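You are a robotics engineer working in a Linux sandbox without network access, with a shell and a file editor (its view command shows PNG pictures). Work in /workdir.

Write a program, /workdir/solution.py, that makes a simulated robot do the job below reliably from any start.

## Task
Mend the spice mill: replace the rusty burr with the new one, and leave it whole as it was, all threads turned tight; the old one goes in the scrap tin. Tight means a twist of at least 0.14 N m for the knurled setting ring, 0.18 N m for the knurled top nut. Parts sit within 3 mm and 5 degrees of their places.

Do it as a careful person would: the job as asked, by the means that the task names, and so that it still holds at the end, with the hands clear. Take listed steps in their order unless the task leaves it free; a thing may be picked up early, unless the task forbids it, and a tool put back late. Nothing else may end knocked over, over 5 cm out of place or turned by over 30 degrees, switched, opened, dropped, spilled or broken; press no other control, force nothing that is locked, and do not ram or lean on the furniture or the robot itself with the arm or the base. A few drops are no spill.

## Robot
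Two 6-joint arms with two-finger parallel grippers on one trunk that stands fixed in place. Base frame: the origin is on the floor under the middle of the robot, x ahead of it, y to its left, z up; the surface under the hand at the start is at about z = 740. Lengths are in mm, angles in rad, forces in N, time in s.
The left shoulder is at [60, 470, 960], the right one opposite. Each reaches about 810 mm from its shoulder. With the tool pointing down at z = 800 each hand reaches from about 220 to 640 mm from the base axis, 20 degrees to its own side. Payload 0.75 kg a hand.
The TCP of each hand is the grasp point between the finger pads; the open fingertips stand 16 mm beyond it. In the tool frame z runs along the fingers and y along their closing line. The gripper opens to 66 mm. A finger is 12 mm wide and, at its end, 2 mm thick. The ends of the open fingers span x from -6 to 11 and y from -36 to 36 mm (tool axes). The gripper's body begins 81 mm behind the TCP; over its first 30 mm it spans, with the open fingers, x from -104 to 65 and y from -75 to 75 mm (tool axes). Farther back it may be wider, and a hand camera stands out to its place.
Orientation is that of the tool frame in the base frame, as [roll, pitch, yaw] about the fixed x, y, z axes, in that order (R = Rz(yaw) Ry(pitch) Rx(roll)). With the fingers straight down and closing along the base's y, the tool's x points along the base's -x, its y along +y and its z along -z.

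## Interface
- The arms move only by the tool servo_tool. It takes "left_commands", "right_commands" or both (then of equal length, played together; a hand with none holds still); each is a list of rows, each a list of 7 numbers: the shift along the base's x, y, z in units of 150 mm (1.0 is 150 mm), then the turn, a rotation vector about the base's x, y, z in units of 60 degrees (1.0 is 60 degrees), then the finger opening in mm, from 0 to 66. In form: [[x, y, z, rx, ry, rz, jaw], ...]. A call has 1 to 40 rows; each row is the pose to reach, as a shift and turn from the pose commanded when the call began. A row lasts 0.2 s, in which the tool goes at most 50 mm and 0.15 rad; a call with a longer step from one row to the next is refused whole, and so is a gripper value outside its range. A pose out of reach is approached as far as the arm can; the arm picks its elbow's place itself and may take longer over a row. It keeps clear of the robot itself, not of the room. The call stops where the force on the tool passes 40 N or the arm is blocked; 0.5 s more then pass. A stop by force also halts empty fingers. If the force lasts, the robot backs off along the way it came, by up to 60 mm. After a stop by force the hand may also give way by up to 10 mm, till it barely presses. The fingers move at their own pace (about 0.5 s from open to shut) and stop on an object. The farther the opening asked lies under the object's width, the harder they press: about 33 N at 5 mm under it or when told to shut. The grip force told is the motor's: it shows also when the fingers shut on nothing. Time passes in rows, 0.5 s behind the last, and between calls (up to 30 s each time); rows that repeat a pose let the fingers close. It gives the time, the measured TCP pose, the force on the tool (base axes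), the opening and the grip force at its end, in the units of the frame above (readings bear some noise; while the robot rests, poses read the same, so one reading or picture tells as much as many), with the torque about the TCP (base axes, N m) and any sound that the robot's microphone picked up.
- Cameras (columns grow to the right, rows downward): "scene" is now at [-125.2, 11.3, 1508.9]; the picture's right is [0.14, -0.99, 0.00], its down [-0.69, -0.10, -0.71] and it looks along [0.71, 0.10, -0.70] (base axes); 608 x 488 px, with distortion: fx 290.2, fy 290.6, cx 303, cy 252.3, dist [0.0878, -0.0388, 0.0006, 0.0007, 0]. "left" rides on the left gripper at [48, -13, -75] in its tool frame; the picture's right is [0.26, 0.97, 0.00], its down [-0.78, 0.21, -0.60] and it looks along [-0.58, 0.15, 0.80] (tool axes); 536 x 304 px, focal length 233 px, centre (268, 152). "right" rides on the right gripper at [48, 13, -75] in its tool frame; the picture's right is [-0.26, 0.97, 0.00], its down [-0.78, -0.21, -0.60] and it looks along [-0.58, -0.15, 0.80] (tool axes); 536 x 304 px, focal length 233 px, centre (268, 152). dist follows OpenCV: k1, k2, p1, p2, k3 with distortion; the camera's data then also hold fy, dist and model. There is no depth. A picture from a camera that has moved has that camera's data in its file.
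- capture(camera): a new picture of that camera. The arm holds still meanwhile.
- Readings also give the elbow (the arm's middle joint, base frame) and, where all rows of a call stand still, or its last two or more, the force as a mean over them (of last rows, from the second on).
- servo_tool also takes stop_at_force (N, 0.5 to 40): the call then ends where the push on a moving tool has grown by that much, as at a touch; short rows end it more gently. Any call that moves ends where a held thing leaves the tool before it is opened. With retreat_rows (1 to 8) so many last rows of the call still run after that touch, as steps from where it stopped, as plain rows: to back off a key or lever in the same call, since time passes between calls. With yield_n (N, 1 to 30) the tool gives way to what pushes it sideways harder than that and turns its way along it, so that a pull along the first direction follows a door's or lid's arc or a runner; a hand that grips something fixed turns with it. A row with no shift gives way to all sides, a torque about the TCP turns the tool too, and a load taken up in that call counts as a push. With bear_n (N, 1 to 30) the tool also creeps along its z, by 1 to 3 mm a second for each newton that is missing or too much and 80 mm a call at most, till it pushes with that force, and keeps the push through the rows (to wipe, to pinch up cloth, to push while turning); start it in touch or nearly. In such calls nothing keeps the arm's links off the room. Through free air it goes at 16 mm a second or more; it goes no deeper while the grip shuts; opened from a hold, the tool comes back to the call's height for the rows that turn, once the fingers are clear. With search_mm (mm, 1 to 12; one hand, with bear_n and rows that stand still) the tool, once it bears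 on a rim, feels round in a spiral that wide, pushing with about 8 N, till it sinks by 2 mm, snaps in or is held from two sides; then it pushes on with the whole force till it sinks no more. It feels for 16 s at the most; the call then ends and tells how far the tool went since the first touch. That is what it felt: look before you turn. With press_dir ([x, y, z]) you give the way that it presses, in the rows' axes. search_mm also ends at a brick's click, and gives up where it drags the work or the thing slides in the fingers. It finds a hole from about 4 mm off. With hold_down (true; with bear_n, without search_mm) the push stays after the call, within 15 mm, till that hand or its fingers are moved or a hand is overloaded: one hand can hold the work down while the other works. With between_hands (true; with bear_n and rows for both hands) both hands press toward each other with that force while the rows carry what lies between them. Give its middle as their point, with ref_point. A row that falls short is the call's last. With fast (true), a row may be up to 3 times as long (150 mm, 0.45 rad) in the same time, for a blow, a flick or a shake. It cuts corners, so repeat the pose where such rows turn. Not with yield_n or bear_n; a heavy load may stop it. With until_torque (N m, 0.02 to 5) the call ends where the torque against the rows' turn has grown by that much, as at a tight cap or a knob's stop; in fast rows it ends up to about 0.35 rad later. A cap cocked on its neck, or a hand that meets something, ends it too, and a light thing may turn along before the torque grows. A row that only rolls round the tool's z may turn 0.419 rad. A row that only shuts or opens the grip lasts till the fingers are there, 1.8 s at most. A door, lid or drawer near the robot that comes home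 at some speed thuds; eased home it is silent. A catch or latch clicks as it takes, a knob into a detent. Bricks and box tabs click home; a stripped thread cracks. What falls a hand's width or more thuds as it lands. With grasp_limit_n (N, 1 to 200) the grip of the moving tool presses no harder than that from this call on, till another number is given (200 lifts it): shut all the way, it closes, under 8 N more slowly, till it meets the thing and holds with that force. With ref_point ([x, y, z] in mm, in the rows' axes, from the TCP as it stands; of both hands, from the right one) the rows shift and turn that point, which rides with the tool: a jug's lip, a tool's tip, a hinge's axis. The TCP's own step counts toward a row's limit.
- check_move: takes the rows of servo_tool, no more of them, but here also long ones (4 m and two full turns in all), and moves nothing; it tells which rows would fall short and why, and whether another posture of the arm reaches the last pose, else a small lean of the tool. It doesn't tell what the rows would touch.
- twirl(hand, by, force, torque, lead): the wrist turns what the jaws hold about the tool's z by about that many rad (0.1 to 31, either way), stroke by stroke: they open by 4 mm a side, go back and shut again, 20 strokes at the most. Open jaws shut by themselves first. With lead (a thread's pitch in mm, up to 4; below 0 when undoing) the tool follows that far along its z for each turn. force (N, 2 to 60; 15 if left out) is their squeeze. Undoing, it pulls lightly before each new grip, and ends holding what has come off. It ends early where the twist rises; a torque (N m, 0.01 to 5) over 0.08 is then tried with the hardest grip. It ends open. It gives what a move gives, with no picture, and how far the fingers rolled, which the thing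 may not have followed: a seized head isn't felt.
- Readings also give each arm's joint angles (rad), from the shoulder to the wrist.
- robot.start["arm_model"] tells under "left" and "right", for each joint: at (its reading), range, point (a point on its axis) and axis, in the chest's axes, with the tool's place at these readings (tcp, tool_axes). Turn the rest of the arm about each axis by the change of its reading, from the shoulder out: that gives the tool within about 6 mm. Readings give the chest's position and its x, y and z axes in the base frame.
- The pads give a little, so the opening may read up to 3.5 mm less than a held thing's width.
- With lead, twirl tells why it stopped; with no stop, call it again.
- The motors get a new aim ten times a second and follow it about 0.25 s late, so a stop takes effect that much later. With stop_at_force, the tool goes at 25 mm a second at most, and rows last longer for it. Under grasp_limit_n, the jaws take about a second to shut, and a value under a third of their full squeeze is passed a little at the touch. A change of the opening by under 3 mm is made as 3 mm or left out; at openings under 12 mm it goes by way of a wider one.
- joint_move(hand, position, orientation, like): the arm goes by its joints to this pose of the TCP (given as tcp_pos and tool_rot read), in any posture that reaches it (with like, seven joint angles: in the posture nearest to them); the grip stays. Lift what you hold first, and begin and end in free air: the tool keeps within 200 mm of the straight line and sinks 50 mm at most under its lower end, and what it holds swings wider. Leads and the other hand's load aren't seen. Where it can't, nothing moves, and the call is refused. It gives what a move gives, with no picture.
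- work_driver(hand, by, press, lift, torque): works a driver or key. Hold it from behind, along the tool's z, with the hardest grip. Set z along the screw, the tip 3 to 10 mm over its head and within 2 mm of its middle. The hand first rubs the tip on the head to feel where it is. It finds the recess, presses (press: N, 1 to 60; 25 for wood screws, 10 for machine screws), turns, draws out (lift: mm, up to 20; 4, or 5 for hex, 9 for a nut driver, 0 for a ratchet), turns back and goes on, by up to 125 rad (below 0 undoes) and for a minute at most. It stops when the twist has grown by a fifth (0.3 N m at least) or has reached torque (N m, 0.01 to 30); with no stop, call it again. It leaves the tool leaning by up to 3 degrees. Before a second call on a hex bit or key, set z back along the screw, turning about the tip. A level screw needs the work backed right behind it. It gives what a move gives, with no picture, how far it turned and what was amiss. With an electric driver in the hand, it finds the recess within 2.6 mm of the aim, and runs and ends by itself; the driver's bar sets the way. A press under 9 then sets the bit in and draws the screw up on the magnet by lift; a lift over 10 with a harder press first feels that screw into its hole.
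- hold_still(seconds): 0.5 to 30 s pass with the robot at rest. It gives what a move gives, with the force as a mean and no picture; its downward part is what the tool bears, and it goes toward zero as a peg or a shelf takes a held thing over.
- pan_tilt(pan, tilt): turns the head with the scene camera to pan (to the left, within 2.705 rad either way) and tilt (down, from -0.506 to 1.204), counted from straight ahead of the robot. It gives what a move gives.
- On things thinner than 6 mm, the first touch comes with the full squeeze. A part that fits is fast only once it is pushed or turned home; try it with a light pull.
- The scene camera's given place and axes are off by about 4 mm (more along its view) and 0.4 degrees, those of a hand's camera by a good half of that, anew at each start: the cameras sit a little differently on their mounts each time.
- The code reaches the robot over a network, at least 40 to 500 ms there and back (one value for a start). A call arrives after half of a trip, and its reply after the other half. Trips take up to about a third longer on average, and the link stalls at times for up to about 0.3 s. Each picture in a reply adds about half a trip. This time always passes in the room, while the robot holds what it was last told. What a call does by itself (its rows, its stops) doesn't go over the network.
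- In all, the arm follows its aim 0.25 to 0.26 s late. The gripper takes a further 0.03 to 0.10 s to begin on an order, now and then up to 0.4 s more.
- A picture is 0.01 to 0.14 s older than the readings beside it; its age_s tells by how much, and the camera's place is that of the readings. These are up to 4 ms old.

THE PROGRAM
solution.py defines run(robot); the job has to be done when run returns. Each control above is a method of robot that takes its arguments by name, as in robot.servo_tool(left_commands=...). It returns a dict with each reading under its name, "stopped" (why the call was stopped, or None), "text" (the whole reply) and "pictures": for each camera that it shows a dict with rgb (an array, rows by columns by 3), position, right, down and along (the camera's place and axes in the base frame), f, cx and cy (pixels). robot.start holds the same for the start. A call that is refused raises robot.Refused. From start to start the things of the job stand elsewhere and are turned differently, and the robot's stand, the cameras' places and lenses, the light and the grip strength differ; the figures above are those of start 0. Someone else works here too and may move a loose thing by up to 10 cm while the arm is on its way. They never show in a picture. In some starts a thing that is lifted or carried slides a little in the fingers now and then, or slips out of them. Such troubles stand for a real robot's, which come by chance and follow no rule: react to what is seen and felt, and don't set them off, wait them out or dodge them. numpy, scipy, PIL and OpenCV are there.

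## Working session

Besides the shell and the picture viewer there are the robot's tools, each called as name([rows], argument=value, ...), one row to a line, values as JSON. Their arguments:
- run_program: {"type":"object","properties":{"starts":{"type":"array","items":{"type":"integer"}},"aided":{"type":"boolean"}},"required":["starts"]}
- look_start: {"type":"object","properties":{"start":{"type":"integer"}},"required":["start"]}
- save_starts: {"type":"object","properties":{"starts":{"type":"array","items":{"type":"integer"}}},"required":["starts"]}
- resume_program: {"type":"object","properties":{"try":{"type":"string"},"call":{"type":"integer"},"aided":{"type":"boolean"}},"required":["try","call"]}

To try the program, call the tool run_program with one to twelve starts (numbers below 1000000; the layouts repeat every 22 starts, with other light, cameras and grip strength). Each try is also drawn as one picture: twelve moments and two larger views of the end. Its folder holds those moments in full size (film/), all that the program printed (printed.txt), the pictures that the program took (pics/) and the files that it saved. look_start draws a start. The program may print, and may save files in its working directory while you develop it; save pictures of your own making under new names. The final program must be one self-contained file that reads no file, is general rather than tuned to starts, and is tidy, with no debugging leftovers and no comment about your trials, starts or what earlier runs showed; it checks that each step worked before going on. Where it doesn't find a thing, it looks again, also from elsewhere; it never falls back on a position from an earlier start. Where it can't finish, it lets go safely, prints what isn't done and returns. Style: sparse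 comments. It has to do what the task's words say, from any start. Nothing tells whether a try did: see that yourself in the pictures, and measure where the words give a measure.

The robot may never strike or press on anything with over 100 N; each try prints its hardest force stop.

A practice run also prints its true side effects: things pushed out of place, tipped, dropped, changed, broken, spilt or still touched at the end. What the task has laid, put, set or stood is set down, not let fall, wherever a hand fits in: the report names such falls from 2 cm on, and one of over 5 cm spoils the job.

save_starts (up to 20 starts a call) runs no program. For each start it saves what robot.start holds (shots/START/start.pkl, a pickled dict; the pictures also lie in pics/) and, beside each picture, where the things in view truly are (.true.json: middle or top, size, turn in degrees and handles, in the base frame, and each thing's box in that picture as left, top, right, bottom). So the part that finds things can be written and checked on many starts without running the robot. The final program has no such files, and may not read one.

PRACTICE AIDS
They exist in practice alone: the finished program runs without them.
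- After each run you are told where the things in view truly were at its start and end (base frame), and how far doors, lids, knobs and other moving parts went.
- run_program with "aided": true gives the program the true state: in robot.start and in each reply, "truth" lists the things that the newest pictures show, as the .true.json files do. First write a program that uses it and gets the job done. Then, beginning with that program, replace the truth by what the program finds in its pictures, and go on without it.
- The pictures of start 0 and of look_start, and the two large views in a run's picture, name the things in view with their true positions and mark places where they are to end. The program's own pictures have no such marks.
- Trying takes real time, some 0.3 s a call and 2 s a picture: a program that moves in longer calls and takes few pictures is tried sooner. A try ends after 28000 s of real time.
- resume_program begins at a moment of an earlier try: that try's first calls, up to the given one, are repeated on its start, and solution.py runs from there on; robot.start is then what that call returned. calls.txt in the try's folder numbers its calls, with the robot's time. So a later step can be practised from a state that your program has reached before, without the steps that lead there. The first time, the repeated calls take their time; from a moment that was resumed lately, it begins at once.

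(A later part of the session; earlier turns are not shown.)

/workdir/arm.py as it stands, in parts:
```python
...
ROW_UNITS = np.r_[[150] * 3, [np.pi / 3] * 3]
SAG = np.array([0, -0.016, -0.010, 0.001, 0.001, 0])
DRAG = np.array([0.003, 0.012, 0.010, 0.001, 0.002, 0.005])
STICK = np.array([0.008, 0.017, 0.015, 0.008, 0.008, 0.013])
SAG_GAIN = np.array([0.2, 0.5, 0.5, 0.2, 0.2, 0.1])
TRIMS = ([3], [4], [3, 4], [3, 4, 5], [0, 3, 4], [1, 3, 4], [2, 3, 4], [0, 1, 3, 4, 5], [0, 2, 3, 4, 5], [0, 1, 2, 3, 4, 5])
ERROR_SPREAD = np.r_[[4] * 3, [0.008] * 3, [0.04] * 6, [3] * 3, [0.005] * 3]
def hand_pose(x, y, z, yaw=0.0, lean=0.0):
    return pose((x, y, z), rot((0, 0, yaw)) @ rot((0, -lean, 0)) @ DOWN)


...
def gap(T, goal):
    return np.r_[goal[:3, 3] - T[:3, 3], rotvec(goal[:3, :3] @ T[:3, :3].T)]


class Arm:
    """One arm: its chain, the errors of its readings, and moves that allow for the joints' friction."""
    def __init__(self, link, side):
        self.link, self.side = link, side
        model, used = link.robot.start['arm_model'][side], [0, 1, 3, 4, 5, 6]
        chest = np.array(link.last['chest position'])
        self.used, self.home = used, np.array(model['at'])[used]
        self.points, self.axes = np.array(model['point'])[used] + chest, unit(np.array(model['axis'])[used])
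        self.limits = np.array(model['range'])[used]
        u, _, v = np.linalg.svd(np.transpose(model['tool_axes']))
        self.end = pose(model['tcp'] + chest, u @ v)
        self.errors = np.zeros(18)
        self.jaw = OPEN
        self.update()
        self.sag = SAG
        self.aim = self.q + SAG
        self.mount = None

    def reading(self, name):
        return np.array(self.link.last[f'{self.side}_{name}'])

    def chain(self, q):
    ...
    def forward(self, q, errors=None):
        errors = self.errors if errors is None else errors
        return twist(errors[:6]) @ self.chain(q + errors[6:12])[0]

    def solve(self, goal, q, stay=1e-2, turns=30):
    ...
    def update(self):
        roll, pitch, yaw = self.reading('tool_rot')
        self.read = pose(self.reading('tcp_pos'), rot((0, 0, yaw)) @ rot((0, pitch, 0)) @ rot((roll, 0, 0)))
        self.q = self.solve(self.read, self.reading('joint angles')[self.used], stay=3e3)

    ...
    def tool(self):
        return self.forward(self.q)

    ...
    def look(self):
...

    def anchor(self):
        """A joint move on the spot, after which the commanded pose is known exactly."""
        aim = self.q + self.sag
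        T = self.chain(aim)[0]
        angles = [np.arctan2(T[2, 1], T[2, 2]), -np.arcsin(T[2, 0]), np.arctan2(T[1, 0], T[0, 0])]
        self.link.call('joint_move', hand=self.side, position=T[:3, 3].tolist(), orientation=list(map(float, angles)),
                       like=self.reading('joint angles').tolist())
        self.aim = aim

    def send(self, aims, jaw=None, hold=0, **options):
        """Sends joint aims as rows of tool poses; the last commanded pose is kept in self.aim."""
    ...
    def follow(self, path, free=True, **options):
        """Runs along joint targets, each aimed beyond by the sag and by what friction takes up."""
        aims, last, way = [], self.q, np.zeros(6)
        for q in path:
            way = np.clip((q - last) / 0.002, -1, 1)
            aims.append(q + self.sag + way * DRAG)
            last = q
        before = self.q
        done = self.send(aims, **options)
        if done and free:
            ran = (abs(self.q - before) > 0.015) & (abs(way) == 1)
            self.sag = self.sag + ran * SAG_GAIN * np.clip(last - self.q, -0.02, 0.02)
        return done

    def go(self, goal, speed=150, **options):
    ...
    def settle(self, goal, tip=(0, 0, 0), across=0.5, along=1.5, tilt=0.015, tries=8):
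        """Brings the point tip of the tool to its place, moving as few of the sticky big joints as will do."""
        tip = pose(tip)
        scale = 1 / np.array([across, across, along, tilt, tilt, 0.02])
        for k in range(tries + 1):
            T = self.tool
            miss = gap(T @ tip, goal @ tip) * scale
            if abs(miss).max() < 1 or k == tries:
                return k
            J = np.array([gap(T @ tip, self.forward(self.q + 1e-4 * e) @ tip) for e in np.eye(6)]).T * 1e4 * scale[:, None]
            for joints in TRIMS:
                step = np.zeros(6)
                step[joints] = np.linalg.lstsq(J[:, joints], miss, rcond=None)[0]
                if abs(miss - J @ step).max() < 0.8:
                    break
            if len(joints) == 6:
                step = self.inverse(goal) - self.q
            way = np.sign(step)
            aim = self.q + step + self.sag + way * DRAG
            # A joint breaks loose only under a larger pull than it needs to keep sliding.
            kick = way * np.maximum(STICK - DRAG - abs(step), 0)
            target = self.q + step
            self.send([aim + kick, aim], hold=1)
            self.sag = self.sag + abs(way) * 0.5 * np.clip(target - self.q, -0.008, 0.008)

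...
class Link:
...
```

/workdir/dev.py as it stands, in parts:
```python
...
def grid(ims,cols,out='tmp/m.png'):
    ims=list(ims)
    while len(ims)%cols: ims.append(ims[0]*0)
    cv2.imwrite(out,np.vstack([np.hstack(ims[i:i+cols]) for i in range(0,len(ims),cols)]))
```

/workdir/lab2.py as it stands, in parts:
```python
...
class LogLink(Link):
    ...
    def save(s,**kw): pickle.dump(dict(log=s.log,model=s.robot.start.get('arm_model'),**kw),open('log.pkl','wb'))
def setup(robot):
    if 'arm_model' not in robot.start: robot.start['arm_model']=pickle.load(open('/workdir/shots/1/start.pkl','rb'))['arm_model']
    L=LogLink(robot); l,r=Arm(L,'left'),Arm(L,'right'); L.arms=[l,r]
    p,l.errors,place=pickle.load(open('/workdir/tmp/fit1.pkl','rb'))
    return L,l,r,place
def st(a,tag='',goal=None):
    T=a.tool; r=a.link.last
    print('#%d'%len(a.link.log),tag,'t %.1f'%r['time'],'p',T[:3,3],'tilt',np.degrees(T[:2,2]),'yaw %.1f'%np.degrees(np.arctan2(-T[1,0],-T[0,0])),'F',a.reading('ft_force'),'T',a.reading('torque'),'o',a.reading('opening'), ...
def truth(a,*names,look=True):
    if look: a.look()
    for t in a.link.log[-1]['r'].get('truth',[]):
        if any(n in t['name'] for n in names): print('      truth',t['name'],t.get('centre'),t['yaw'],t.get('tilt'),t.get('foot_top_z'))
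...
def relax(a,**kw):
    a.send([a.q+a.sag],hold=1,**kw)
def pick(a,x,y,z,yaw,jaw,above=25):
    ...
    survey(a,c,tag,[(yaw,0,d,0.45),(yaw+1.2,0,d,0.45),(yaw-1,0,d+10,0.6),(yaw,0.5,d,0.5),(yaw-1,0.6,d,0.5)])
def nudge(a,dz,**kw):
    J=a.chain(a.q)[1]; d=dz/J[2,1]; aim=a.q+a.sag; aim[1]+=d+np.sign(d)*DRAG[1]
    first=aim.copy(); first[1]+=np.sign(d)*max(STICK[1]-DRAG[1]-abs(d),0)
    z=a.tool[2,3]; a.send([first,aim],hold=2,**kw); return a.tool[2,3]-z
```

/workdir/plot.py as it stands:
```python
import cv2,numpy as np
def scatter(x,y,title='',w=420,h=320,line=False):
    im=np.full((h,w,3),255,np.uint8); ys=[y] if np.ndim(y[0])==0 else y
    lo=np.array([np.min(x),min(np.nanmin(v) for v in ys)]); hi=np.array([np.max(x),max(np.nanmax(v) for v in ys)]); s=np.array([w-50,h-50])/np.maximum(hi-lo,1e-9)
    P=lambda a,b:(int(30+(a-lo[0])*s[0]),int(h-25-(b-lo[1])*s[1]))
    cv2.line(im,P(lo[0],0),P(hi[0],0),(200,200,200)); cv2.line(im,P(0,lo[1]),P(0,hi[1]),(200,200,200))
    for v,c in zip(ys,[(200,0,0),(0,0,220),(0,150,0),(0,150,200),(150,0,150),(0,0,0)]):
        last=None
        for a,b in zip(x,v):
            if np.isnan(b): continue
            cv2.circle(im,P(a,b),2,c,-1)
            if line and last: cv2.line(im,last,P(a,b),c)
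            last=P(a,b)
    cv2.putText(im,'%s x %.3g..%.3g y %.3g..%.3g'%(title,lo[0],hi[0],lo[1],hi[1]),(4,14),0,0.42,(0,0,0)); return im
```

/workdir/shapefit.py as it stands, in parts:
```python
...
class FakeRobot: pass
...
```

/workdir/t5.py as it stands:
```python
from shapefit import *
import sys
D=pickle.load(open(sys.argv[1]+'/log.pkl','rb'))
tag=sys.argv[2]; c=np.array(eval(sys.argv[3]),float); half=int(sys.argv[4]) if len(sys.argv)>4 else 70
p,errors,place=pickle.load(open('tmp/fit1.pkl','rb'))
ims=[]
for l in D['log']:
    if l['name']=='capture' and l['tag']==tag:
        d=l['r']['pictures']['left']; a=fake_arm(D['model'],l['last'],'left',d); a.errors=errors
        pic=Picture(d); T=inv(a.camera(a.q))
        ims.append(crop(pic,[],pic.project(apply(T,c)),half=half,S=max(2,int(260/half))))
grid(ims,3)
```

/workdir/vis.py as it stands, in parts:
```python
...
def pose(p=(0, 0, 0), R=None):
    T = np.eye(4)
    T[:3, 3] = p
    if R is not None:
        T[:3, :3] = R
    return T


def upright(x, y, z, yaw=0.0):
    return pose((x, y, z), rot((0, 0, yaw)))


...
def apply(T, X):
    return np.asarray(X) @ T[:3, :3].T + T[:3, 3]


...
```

resume_program(try="011_start1", call=425, aided=true)

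```text
start 1: the program ran to its end; ended at 725 s after 57 calls; force stops 0; side effects: none; picture: runs/012_start1/film.png
truly, at the start (base frame, mm): spice mill body middle [456.0, 97.0, 826.0], turned -78.0 degrees; new burr middle [387.0, -68.0, 761.0], turned -97.0 degrees; mill hopper middle [457.0, 97.0, 850.0], turned -78.0 degrees; mill crank middle [449.0, 136.0, 907.0], turned -78.0 degrees; knurled setting ring middle [457.0, 97.0, 884.0], turned -78.0 degrees; knurled top nut middle [457.0, 97.0, 910.0], turned -78.0 degrees; rusty burr middle [457.0, 97.0, 827.0], turned -78.0 degrees; scrap tin top [601.0, -96.0, 744.0], turned -104.0 degrees; spare part tray middle [387.0, -68.0, 746.0], turned -97.0 degrees; small yellow t-shirt middle [562.0, 541.0, 774.0], its own corners (two of the hem, then the upper outer ends) [[562.0, 472.0, 742.0], [562.0, 529.0, 741.0], [656.0, 570.0, 741.0], [480.0, 482.0, 745.0]], the middle of its top edge [567.0, 632.0, 741.0], 21% lying open
truly, at the end (base frame, mm): spice mill body middle [456.0, 97.0, 826.0], turned -78.0 degrees; new burr middle [387.0, -68.0, 761.0], turned -97.0 degrees; mill hopper middle [513.0, 272.0, 768.0], turned 37.0 degrees; mill crank middle [304.0, 279.0, 756.0], turned -76.0 degrees; knurled setting ring middle [403.0, 327.0, 746.0], turned 86.0 degrees; knurled top nut middle [328.0, 379.0, 749.0], turned 87.0 degrees; rusty burr middle [457.0, 97.0, 827.0], turned -78.0 degrees; scrap tin top [601.0, -96.0, 744.0], turned -104.0 degrees; spare part tray middle [387.0, -68.0, 746.0], turned -97.0 degrees; scrap tin middle [601.0, -96.0, 755.0], turned -104.0 degrees; spice mill leaflet middle [786.0, 154.0, 873.0], turned -91.0 degrees
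#15 at(8) t 676.0 p [458.96  95.68 872.97] tilt [-0.19  0.2 ] yaw 37.1 F [ 2.4 -1.2  0. ] T [ 0.01  0.03 -0.02] o 41.7 0.1
#17 shut t 678.3 p [457.9   97.16 873.27] tilt [-0.46  0.64] yaw 37.1 F [-3.4  2.4  0.2] T [ 0.01 -0.01 -0.01] o 23.4 32.7
      truth spice mill body [456.0, 97.0, 826.0] -78.0 0 [740.0, 912.0]
      truth mill hopper [457.0, 97.0, 850.0] 37.0 0 [822.0, 879.0]
#19 up t 679.9 p [457.47  97.02 898.26] tilt [-0.09  0.18] yaw 37.0 F [-0.3  0.3 -3.3] T [ 0.02 -0.04  0.03] o 23.4 33.2
      truth spice mill body [456.0, 97.0, 826.0] -78.0 0 [740.0, 912.0]
      truth mill hopper [457.0, 96.0, 876.0] 37.0 0 [847.0, 904.0]
#21 up t 681.6 p [458.03  96.35 928.73] tilt [-0.12  0.16] yaw 37.1 F [ 1.1 -0.8 -2.4] T [-0.01 -0.03  0.05] o 23.4 33.4
      truth spice mill body [456.0, 97.0, 826.0] -78.0 0 [740.0, 912.0]
      truth mill hopper [457.0, 96.0, 906.0] 37.0 0 [878.0, 935.0]
#23 up t 683.6 p [458.01  96.49 968.86] tilt [ 0.1  -0.04] yaw 37.0 F [-2.7  2.4 -3.5] T [ 0.01 -0.02  0.02] o 23.4 32.9
      truth spice mill body [456.0, 97.0, 826.0] -78.0 0 [740.0, 912.0]
      truth mill hopper [456.0, 97.0, 946.0] 37.0 1 [917.0, 974.0]
#30 over t 689.5 p [510.16 275.48 802.61] tilt [-0.19  0.04] yaw 37.0 F [ 0.   1.1 -0.6] T [-0.02 -0.02  0.  ] o 23.4 33.1
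      truth mill hopper [512.0, 273.0, 778.0] 37.0 0 [750.0, 807.0]
#32 down t 691.4 p [510.62 275.2  791.52] tilt [-0.06 -0.  ] yaw 37.1 F [-1.9  2.1  5.5] T [ 0.08  0.17 -0.01] o 23.4 33.2
#33 relaxed t 692.4 p [511.59 274.99 791.63] tilt [ 0.15 -0.07] yaw 37.1 F [-0.5  0.3 -0.6] T [0.1  0.05 0.02] o 23.4 33.0
      truth mill hopper [513.0, 272.0, 768.0] 37.0 0 [740.0, 796.0]
#35 open t 693.9 p [511.77 274.8  791.82] tilt [ 0.17 -0.08] yaw 37.3 F [-1.4  0.  -1.3] T [ 0.02 -0.04  0.  ] o 42.3 0.0
      truth mill hopper [513.0, 272.0, 768.0] 37.0 0 [740.0, 796.0]
no reach [433.2  305.56 818.1 ]
```

```bash
cd /workdir; python3 t5.py runs/012_start1 burr "(457,97,835)" 86; python3 - <<'E'
import pickle,numpy as np
D=pickle.load(open('/workdir/runs/012_start1/log.pkl','rb'))
t=None
for l in D['log']:
    print(l['name'][:5],len(l['kw'].get('left_commands',[])),'%.1f/%.1f'%(l['wall'],l['last']['time']-(t or l['last']['time'])),end=' | '); t=l['last']['time']
E
```

```text
joint 0 0.6/0.0 | captu 0 0.5/0.0 | servo 6 1.3/2.1 | servo 2 0.9/1.0 | servo 3 1.1/1.2 | servo 3 1.4/1.3 | servo 4 1.4/1.4 | servo 3 1.3/1.3 | servo 3 1.3/1.2 | servo 3 1.2/1.3 | servo 3 1.4/1.4 | servo 3 1.1/1.2 | servo 3 1.2/1.3 | servo 3 1.2/1.3 | servo 3 1.2/1.2 | servo 2 1.0/1.1 | servo 2 2.5/1.2 | captu 0 0.7/0.0 | servo 4 2.9/1.6 | captu 0 0.7/0.0 | servo 4 2.3/1.7 | captu 0 0.9/0.0 | servo 5 2.4/2.0 | captu 0 0.5/0.0 | servo 3 1.6/1.4 | captu 0 0.5/0.0 | servo 5 1.8/1.9 | servo 4 1.5/1.5 | captu 0 0.5/0.0 | servo 2 1.6/1.1 | captu 0 0.5/0.0 | servo 5 2.3/1.9 | servo 2 1.6/1.0 | captu 0 0.6/0.0 | servo 2 1.2/1.5 | servo 4 1.3/1.4 | servo 1 0.8/1.0 | captu 0 0.5/0.0 | servo 1 0.7/1.1 | servo 3 1.1/1.2 | captu 0 0.8/0.0 | servo 11 2.7/3.0 | captu 0 0.5/0.0 | servo 5 1.6/1.9 | servo 5 1.2/1.6 | captu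 0 0.5/0.0 | servo 9 2.2/2.7 | captu 0 0.5/0.0 | servo 6 1.7/2.0 | captu 0 0.6/0.0 | servo 9 2.4/2.6 | captu 0 0.7/0.0 | servo 9 2.2/2.8 | captu 0 0.5/0.0 | servo 23 4.8/5.5 | captu 0 0.7/0.0 | servo 15 2.9/3.8 | 
```

View /workdir/tmp/m.png

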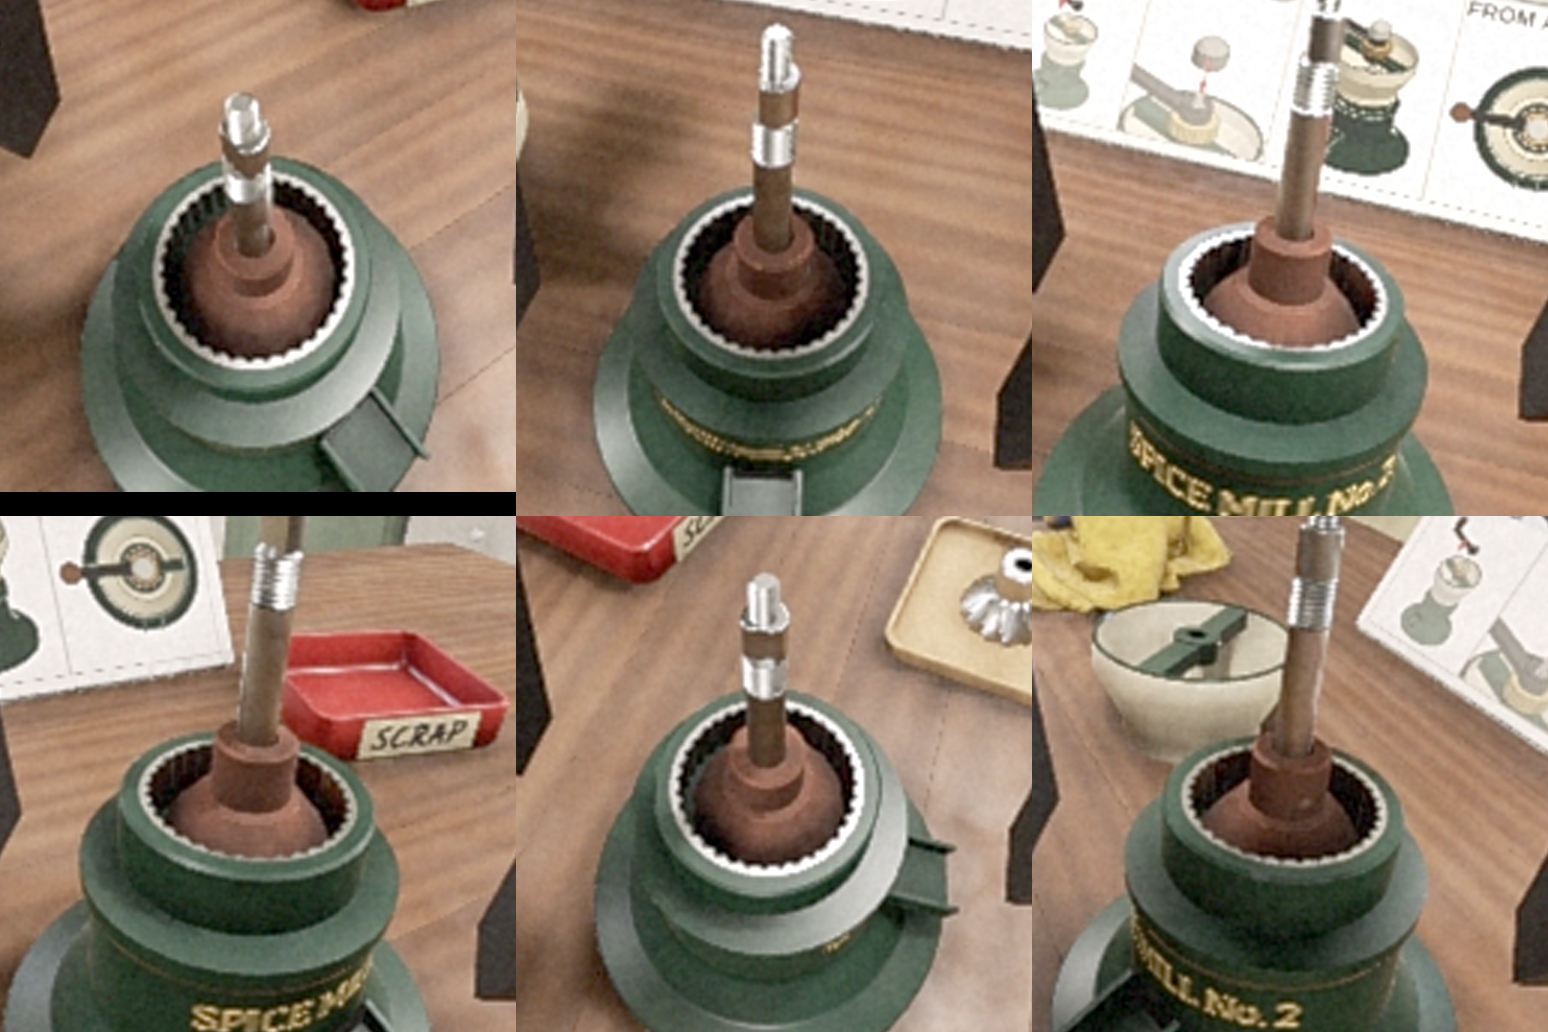

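```bash
cd /workdir && cat > t7.py <<'E'
from shapefit import *
from plot import *
import sys
rows=[]
for run in sys.argv[1:]:
    D=pickle.load(open(run+'/log.pkl','rb'))
    R=FakeRobot(); R.start=dict(D['log'][0]['last'],arm_model=D['model']); L=Link(R); a=Arm(L,'left'); L.arms=[a]
    C=None
    for i,l in enumerate(D['log']):
        if l['name']=='joint_move' and l['kw']['hand']=='left':
            r,p,y=l['kw']['orientation']; C=pose(l['kw']['position'],rot((0,0,y))@rot((0,p,0))@rot((r,0,0))); L.last=l['last']; a.update(); c=a.solve(C,a.q,stay=0); continue
        if l['name']=='twirl': C=None
        if l['name']!='servo_tool' or 'left_commands' not in l['kw']: continue
        q0=a.q; L.last=l['last']; a.update()
        if C is None: continue
        if l['r']['stopped'] or 'out of reach' in l['r']['text']: C=None; continue
        cs=[c]
        for row in np.array(l['kw']['left_commands']):
            Cn=pose(C[:3,3]+row[:3]*150,rot(row[3:6]*np.radians(60))@C[:3,:3]); cs.append(a.solve(Cn,cs[-1],stay=0,turns=60))
        C=Cn; c=cs[-1]; cs=np.array(cs)
        free=float(a.reading('finger_force')<5)
        wrist=a.read[:3,3]-200*a.read[:3,2]
        speed=[next((d for d in np.diff(cs[:,j])[::-1] if abs(d)>1e-4),0) for j in range(6)]
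        rows.append(np.r_[c-a.q,a.q-q0,a.q,speed,np.hypot(wrist[0]-60,wrist[1]-470),free,(cs-q0).max(0),(cs-q0).min(0)])
    print(run,len(rows))
X=np.array(rows); np.save('tmp/lag.npy',X)
F=X[X[:,25]>0]
ims=[scatter(np.clip(1000*F[:,6+j],-40,40),1000*F[:,j],'j%d dq vs lag'%(j+1),w=500,h=350) for j in range(6)]
for j in (1,2,4):
    up=(F[:,6+j]>0.01)&(F[:,18+j]>0); dn=(F[:,6+j]<-0.01)&(F[:,18+j]<0)
    ims.append(scatter(F[:,24],[np.where(up,1000*F[:,j],np.nan),np.where(dn,1000*F[:,j],np.nan)],'j%d reach vs lag'%(j+1),w=500,h=350))
grid(ims,3)
E
python3 t7.py runs/008_start1 runs/010_start1 runs/011_start1 runs/012_start1
```

```text
runs/008_start1 103
runs/010_start1 130
runs/011_start1 234
runs/012_start1 272
```

View /workdir/tmp/m.png

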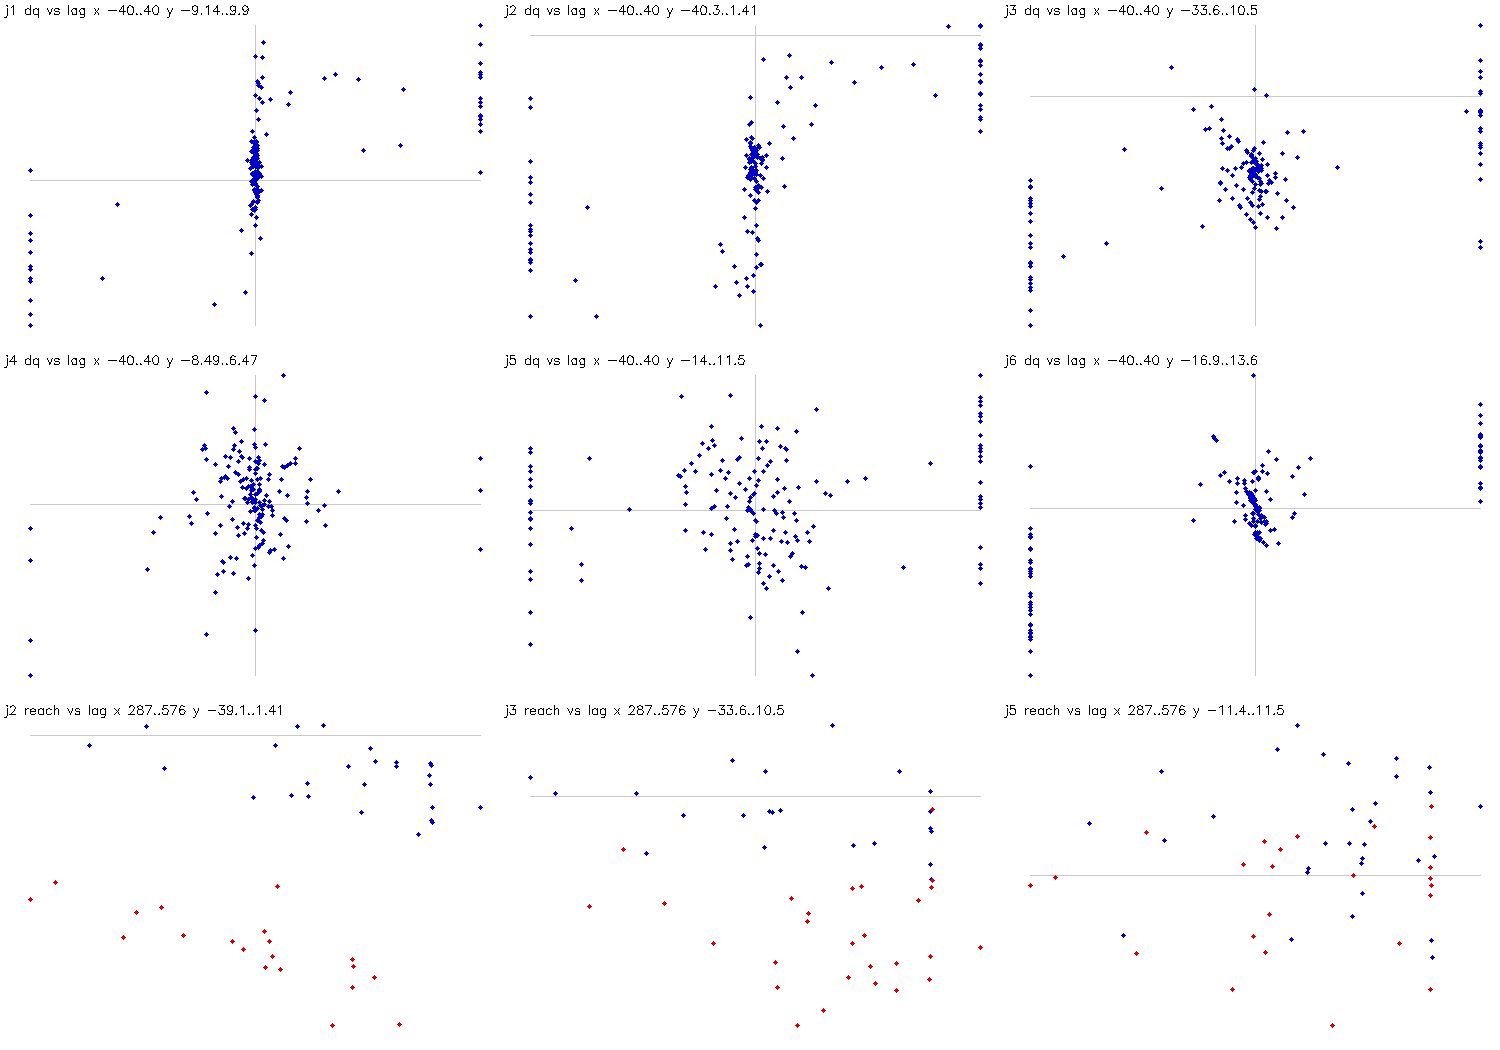

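```bash
cd /workdir && python3 - <<'E'
s=open('arm.py').read()
s=s.replace("""SAG = np.array([0, -0.016, -0.010, 0.001, 0.001, 0])
DRAG = np.array([0.003, 0.012, 0.010, 0.001, 0.002, 0.005])
STICK = np.array([0.008, 0.017, 0.015, 0.008, 0.008, 0.013])
SAG_GAIN = np.array([0.2, 0.5, 0.5, 0.2, 0.2, 0.1])
""","""SAG = np.array([0, -0.018, -0.011, 0.001, 0.001, 0])
DRAG = np.array([0.004, 0.0135, 0.009, 0.001, 0.002, 0.006])
STICK = np.array([0.009, 0.020, 0.015, 0.007, 0.008, 0.013])
SAG_GAIN = np.array([0.1, 0.25, 0.2, 0.05, 0.05, 0.05])
""")
s=s.replace("""        self.sag = SAG
        self.aim = self.q + SAG
""","""        self.sag = SAG
        self.aim = self.aim_for(self.q)
""")
s=s.replace("""    def anchor(self):""","""    def load(self, q):
        \"\"\"How the joints' sag and friction scale with the arm's reach.\"\"\"
        reach = norm((apply(self.chain(q)[0], (0, 0, -200)) - self.points[1])[:2])
        return np.array([1, 0.15 + 0.85 * reach / 500, 1, 1, 1, 1])

    def aim_for(self, q, way=0):
        return q + (self.sag + way * DRAG) * self.load(q)

    def anchor(self):""")
s=s.replace("aim = self.q + self.sag\n        T =","aim = self.aim_for(self.q)\n        T =")
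s=s.replace("aims.append(q + self.sag + way * DRAG)","aims.append(self.aim_for(q, way))")
s=s.replace("aim = self.q + step + self.sag + way * DRAG","aim = self.aim_for(self.q + step, way)")
s=s.replace("kick = way * np.maximum(STICK - DRAG - abs(step), 0)","kick = way * np.maximum((STICK - DRAG) * self.load(self.q) - abs(step), 0)")
s=s.replace("abs(way) * 0.5 * np.clip(target - self.q, -0.008, 0.008)","abs(way) * 0.25 * np.clip(target - self.q, -0.008, 0.008)")
open('arm.py','w').write(s)
s=open('lab2.py').read()
s=s.replace("a.send([a.q+a.sag],hold=1,**kw)","a.send([a.aim_for(a.q)],hold=1,**kw)")
s=s[:s.index("def nudge")]
s+='''
def push(a,dz,hold=2,**kw):
    q=a.q.copy(); q[1]+=dz/a.chain(q)[1][2,1]; way=np.zeros(6); way[1]=-np.sign(dz)
    z=a.tool[2,3]; aim=a.aim_for(q,way); a.send([(a.aim_for(a.q,way)+aim)/2,aim],hold=hold,**kw); return a.tool[2,3]-z
def wiggle(a,tip,size=4.0,n=12,spin=0.0):
    base=a.aim.copy(); T=a.tool@pose(tip)
    J=np.array([gap(T,a.forward(a.q+1e-4*e)@pose(tip))[:2] for e in np.eye(6)[3:5]]).T*1e4
    aims=[]
    for k in range(n):
        d=size*(0.4+0.6*k/(n-1))*np.array([np.cos(2.4*k),np.sin(2.4*k)]); aim=base.copy(); aim[3:5]+=np.linalg.solve(J,d); aim[5]+=spin*(-1)**k; aims+=[aim,aim]
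    z=a.tool[2,3]; a.send(aims+[base]); return a.tool[2,3]-z
def part(a,G,tag=''):
    T=a.tool@G; print('#%d'%len(a.link.log),tag,'part',T[:3,3],'tilt',np.degrees(T[:2,2]),'F',a.reading('ft_force'),'Tz',a.reading('torque')[2],'o',a.reading('opening')); return T
def grip_pose(x,y,z,yaw,lean=0): return hand_pose(x,y,z,yaw,lean)@pose((0,0,-10))
'''
open('lab2.py','w').write(s)
E
cat > solution.py <<'E'
import sys,time; sys.path.insert(0,'/workdir')
from lab2 import *
def run(robot):
    L,a,r,(x,y,yaw)=setup(robot)
    a.anchor(); a.look(); g=-0.75; lean=0.2
    a.go(grip_pose(x,y,880,g,lean),jaw=40); a.go(grip_pose(x,y,840,g,lean),speed=60)
    n=a.settle(grip_pose(x,y,839,g,lean),tip=(0,0,10),across=0.7); st(a,'at %d'%n); relax(a,jaw=0); st(a,'shut')
    G=inv(a.tool)@upright(x,y,810); H=inv(G); tip=G[:3,3]; L.tag='burrheld'; truth(a,'rusty')
    a.go(upright(x,y,860)@H,speed=50); part(a,G,'up'); truth(a,'rusty')
    a.go(upright(x,y,920)@H,speed=50); part(a,G,'up'); truth(a,'rusty','body')
    for d in ((-50,50,0),(-70,10,-10),(25,-25,0)):
        a.go(upright(x+d[0],y+d[1],920+d[2])@H); a.look()
    L.tag=''
    for off in ((0,0),(1.0,0.0),(0,-1.5),(-1.5,1.2),(1.5,1.5)):
        print('offset',off); X,Y=x+off[0],y+off[1]
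        a.go(upright(x,y,916)@H); n=a.settle(upright(x,y,915)@H,tip=tip,across=1.0,along=2); part(a,G,'over %d'%n)
        a.go(upright(X,Y,905)@H,speed=25,free=False); n=a.settle(upright(X,Y,904)@H,tip=tip,across=0.4,along=1.5,tries=4); part(a,G,'tip in %d'%n)
        push(a,-9); T=part(a,G,'pushed')
        if T[2,3]>899.5:
            if off==(1.5,1.5):
                a.send([a.aim]*3,bear_n=6,search_mm=4,press_dir=[0,0,-1]); a.anchor(); T=part(a,G,'searched')
            else:
                for k in range(2):
                    wiggle(a,tip,n=6); T=part(a,G,'wiggled')
                    if T[2,3]<899.5: break
        truth(a,'rusty','body')
        if off!=(1.5,1.5): a.go(upright(x,y,920)@H,speed=50,free=False)
    a.go(upright(x,y,850)@H,speed=50,free=False); part(a,G,'down')
    a.go(upright(x,y,808)@H,speed=40,free=False); part(a,G,'down'); truth(a,'rusty','body')
    relax(a,jaw=40); a.go(grip_pose(x,y,930,g,lean)); truth(a,'rusty','body')
    L.save()
E
tail -1 runs/012_start1/calls.txt
```

```text
482 724.5 s servo_tool
```

resume_program(try="012_start1", call=482, aided=true)

```text
start 1: the program ran to its end; ended at 815 s after 76 calls; force stops 0; side effects: none; picture: runs/013_start1/film.png
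truly, at the start (base frame, mm): spice mill body middle [456.0, 97.0, 826.0], turned -78.0 degrees; new burr middle [387.0, -68.0, 761.0], turned -97.0 degrees; mill hopper middle [457.0, 97.0, 850.0], turned -78.0 degrees; mill crank middle [449.0, 136.0, 907.0], turned -78.0 degrees; knurled setting ring middle [457.0, 97.0, 884.0], turned -78.0 degrees; knurled top nut middle [457.0, 97.0, 910.0], turned -78.0 degrees; rusty burr middle [457.0, 97.0, 827.0], turned -78.0 degrees; scrap tin top [601.0, -96.0, 744.0], turned -104.0 degrees; spare part tray middle [387.0, -68.0, 746.0], turned -97.0 degrees; small yellow t-shirt middle [562.0, 541.0, 774.0], its own corners (two of the hem, then the upper outer ends) [[562.0, 472.0, 742.0], [562.0, 529.0, 741.0], [656.0, 570.0, 741.0], [480.0, 482.0, 745.0]], the middle of its top edge [567.0, 632.0, 741.0], 21% lying open
truly, at the end (base frame, mm): spice mill body middle [457.0, 98.0, 826.0], turned -78.0 degrees; new burr middle [387.0, -68.0, 761.0], turned -97.0 degrees; mill hopper middle [513.0, 272.0, 768.0], turned 37.0 degrees; mill crank middle [304.0, 279.0, 756.0], turned -76.0 degrees; knurled setting ring middle [403.0, 327.0, 746.0], turned 86.0 degrees; knurled top nut middle [328.0, 379.0, 749.0], turned 87.0 degrees; rusty burr middle [457.0, 98.0, 827.0], turned -66.0 degrees; scrap tin top [601.0, -96.0, 744.0], turned -104.0 degrees; spare part tray middle [387.0, -68.0, 746.0], turned -97.0 degrees; scrap tin middle [601.0, -96.0, 755.0], turned -104.0 degrees; spice mill leaflet middle [786.0, 154.0, 873.0], turned -91.0 degrees
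lt [-0.56 -0.24] F [-0.2  0.2 -2.6] Tz 0.0 o 18.9
#34 pushed part [459.12  96.93 901.66] tilt [-0.57 -0.23] F [-2.   2.6  7.3] Tz 0.01 o 18.9
#35 wiggled part [459.56  96.58 901.55] tilt [-0.49 -0.32] F [-3.7  2.3  7.4] Tz 0.03 o 18.9
#36 wiggled part [459.57  96.49 901.54] tilt [-0.49 -0.31] F [-3.   2.9  7.5] Tz -0.02 o 18.9
      truth spice mill body [457.0, 98.0, 826.0] -78.0 0 [740.0, 912.0]
      truth rusty burr [460.0, 96.0, 918.0] -66.0 1 [901.0, 936.0]
offset (0, -1.5)
#39 over 0 part [457.02  96.51 914.51] tilt [-0.06 -0.02] F [ 1.8 -0.8 -0.7] Tz 0.01 o 18.9
#41 tip in 1 part [457.13  95.12 903.34] tilt [0.08 0.22] F [ 0.9 -0.1 -2.1] Tz -0.01 o 18.9
#42 pushed part [457.5   95.17 901.6 ] tilt [ 0.26 -0.08] F [-4.6  4.   5.7] Tz 0.0 o 18.9
#43 wiggled part [458.43  95.03 901.39] tilt [ 0.18 -0.  ] F [-3.9  3.2  9. ] Tz 0.01 o 18.9
#44 wiggled part [459.59  94.17 901.08] tilt [0.03 0.28] F [-3.   1.4  7.6] Tz 0.0 o 18.9
      truth spice mill body [457.0, 98.0, 826.0] -78.0 0 [740.0, 912.0]
      truth rusty burr [459.0, 95.0, 918.0] -66.0 4 [899.0, 937.0]
offset (-1.5, 1.2)
#47 over 0 part [457.67  96.93 916.59] tilt [-0.11  0.09] F [-0.5 -0.2 -0.1] Tz 0.06 o 18.9
#50 tip in 2 part [456.09  97.5  903.28] tilt [0.18 0.14] F [ 2.1 -1.4 -2.1] Tz 0.01 o 18.9
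#51 pushed part [456.73  96.45 901.8 ] tilt [0.32 0.17] F [-1.1  1.   3.6] Tz 0.0 o 18.9
#52 wiggled part [457.79  97.06 895.09] tilt [ 0.43 -0.08] F [ 0.8 -0.9 -0.7] Tz -0.04 o 18.9
      truth spice mill body [457.0, 98.0, 826.0] -78.0 0 [740.0, 912.0]
      truth rusty burr [458.0, 97.0, 912.0] -66.0 4 [893.0, 931.0]
offset (1.5, 1.5)
#63 over 8 part [458.86  96.43 915.41] tilt [-0.28  0.24] F [ 3.1 -1.8 -1.1] Tz -0.03 o 18.9
#68 tip in 4 part [458.69  97.23 904.56] tilt [-0.47  0.19] F [ 0.8 -1.6 -1.4] Tz 0.02 o 18.9
#69 pushed part [457.89  97.7  897.69] tilt [-0.15 -0.37] F [-0.8 -0.4 -0.7] Tz 0.01 o 18.9
      truth spice mill body [457.0, 98.0, 826.0] -78.0 0 [740.0, 912.0]
      truth rusty burr [458.0, 98.0, 914.0] -66.0 2 [897.0, 932.0]
#71 down part [456.82  98.06 850.16] tilt [ 0.04 -0.15] F [0.3 1.1 0. ] Tz 0.02 o 18.9
#72 down part [456.36  98.67 810.7 ] tilt [ 0.26 -0.24] F [-3.2  2.3  3.9] Tz -0.06 o 18.9
      truth spice mill body [457.0, 98.0, 826.0] -78.0 0 [740.0, 912.0]
      truth rusty burr [457.0, 98.0, 828.0] -66.0 2 [810.0, 845.0]
      truth spice mill body [457.0, 98.0, 826.0] -78.0 0 [740.0, 912.0]
      truth rusty burr [457.0, 98.0, 827.0] -66.0 0 [810.0, 844.0]
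```

```bash
cd /workdir; cut -c1-150 runs/013_start1/printed.txt | head -34
```

```text
#5 at 1 t 729.5 p [455.49  97.69 848.75] tilt [ 8.24 -7.35] yaw -43.4 F [-0.9  0.6 -0.1] T [ 0.05  0.05 -0.01] o 39.9 0.0
#6 shut t 730.6 p [455.88  98.16 848.87] tilt [ 8.35 -7.22] yaw -43.5 F [0.8 0.4 0.5] T [-0.03  0.    0.02] o 19.8 33.7
      truth rusty burr [457.0, 97.0, 827.0] -78.0 0 [810.0, 844.0]
#8 up part [457.17  96.94 856.42] tilt [ 0.18 -0.14] F [ 2.4 -2.9 -8.5] Tz -0.06 o 19.8
      truth rusty burr [457.0, 98.0, 873.0] -78.0 0 [856.0, 890.0]
#10 up part [456.6   97.95 917.4 ] tilt [ 0.47 -0.43] F [ 0.3  0.1 -2. ] Tz -0.02 o 18.9
      truth spice mill body [457.0, 98.0, 826.0] -78.0 0 [740.0, 912.0]
      truth rusty burr [457.0, 98.0, 934.0] -65.0 1 [917.0, 952.0]
offset (0, 0)
#18 over 0 part [456.52  96.09 916.83] tilt [ 0.32 -0.31] F [ 3.5 -2.9 -1.2] Tz 0.02 o 18.9
#23 tip in 4 part [458.07  96.96 905.97] tilt [-0.53 -0.19] F [ 2.2 -3.4 -0.9] Tz -0.03 o 18.9
#24 pushed part [455.78  98.68 895.44] tilt [ 0.48 -0.89] F [-1.2  1.  -1.3] Tz 0.01 o 18.9
      truth spice mill body [457.0, 98.0, 826.0] -78.0 0 [740.0, 912.0]
      truth rusty burr [457.0, 98.0, 912.0] -66.0 1 [894.0, 930.0]
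offset (1.0, 0.0)
#28 over 1 part [457.44  96.65 915.88] tilt [-0.61  0.32] F [ 2.1 -1.7 -1.1] Tz 0.07 o 18.9
#33 tip in 4 part [458.67  97.4  903.88] tilt [-0.56 -0.24] F [-0.2  0.2 -2.6] Tz 0.0 o 18.9
#34 pushed part [459.12  96.93 901.66] tilt [-0.57 -0.23] F [-2.   2.6  7.3] Tz 0.01 o 18.9
#35 wiggled part [459.56  96.58 901.55] tilt [-0.49 -0.32] F [-3.7  2.3  7.4] Tz 0.03 o 18.9
#36 wiggled part [459.57  96.49 901.54] tilt [-0.49 -0.31] F [-3.   2.9  7.5] Tz -0.02 o 18.9
      truth spice mill body [457.0, 98.0, 826.0] -78.0 0 [740.0, 912.0]
      truth rusty burr [460.0, 96.0, 918.0] -66.0 1 [901.0, 936.0]
offset (0, -1.5)
#39 over 0 part [457.02  96.51 914.51] tilt [-0.06 -0.02] F [ 1.8 -0.8 -0.7] Tz 0.01 o 18.9
#41 tip in 1 part [457.13  95.12 903.34] tilt [0.08 0.22] F [ 0.9 -0.1 -2.1] Tz -0.01 o 18.9
#42 pushed part [457.5   95.17 901.6 ] tilt [ 0.26 -0.08] F [-4.6  4.   5.7] Tz 0.0 o 18.9
#43 wiggled part [458.43  95.03 901.39] tilt [ 0.18 -0.  ] F [-3.9  3.2  9. ] Tz 0.01 o 18.9
#44 wiggled part [459.59  94.17 901.08] tilt [0.03 0.28] F [-3.   1.4  7.6] Tz 0.0 o 18.9
      truth spice mill body [457.0, 98.0, 826.0] -78.0 0 [740.0, 912.0]
      truth rusty burr [459.0, 95.0, 918.0] -66.0 4 [899.0, 937.0]
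offset (-1.5, 1.2)
#47 over 0 part [457.67  96.93 916.59] tilt [-0.11  0.09] F [-0.5 -0.2 -0.1] Tz 0.06 o 18.9
#50 tip in 2 part [456.09  97.5  903.28] tilt [0.18 0.14] F [ 2.1 -1.4 -2.1] Tz 0.01 o 18.9
#51 pushed part [456.73  96.45 901.8 ] tilt [0.32 0.17] F [-1.1  1.   3.6] Tz 0.0 o 18.9
```

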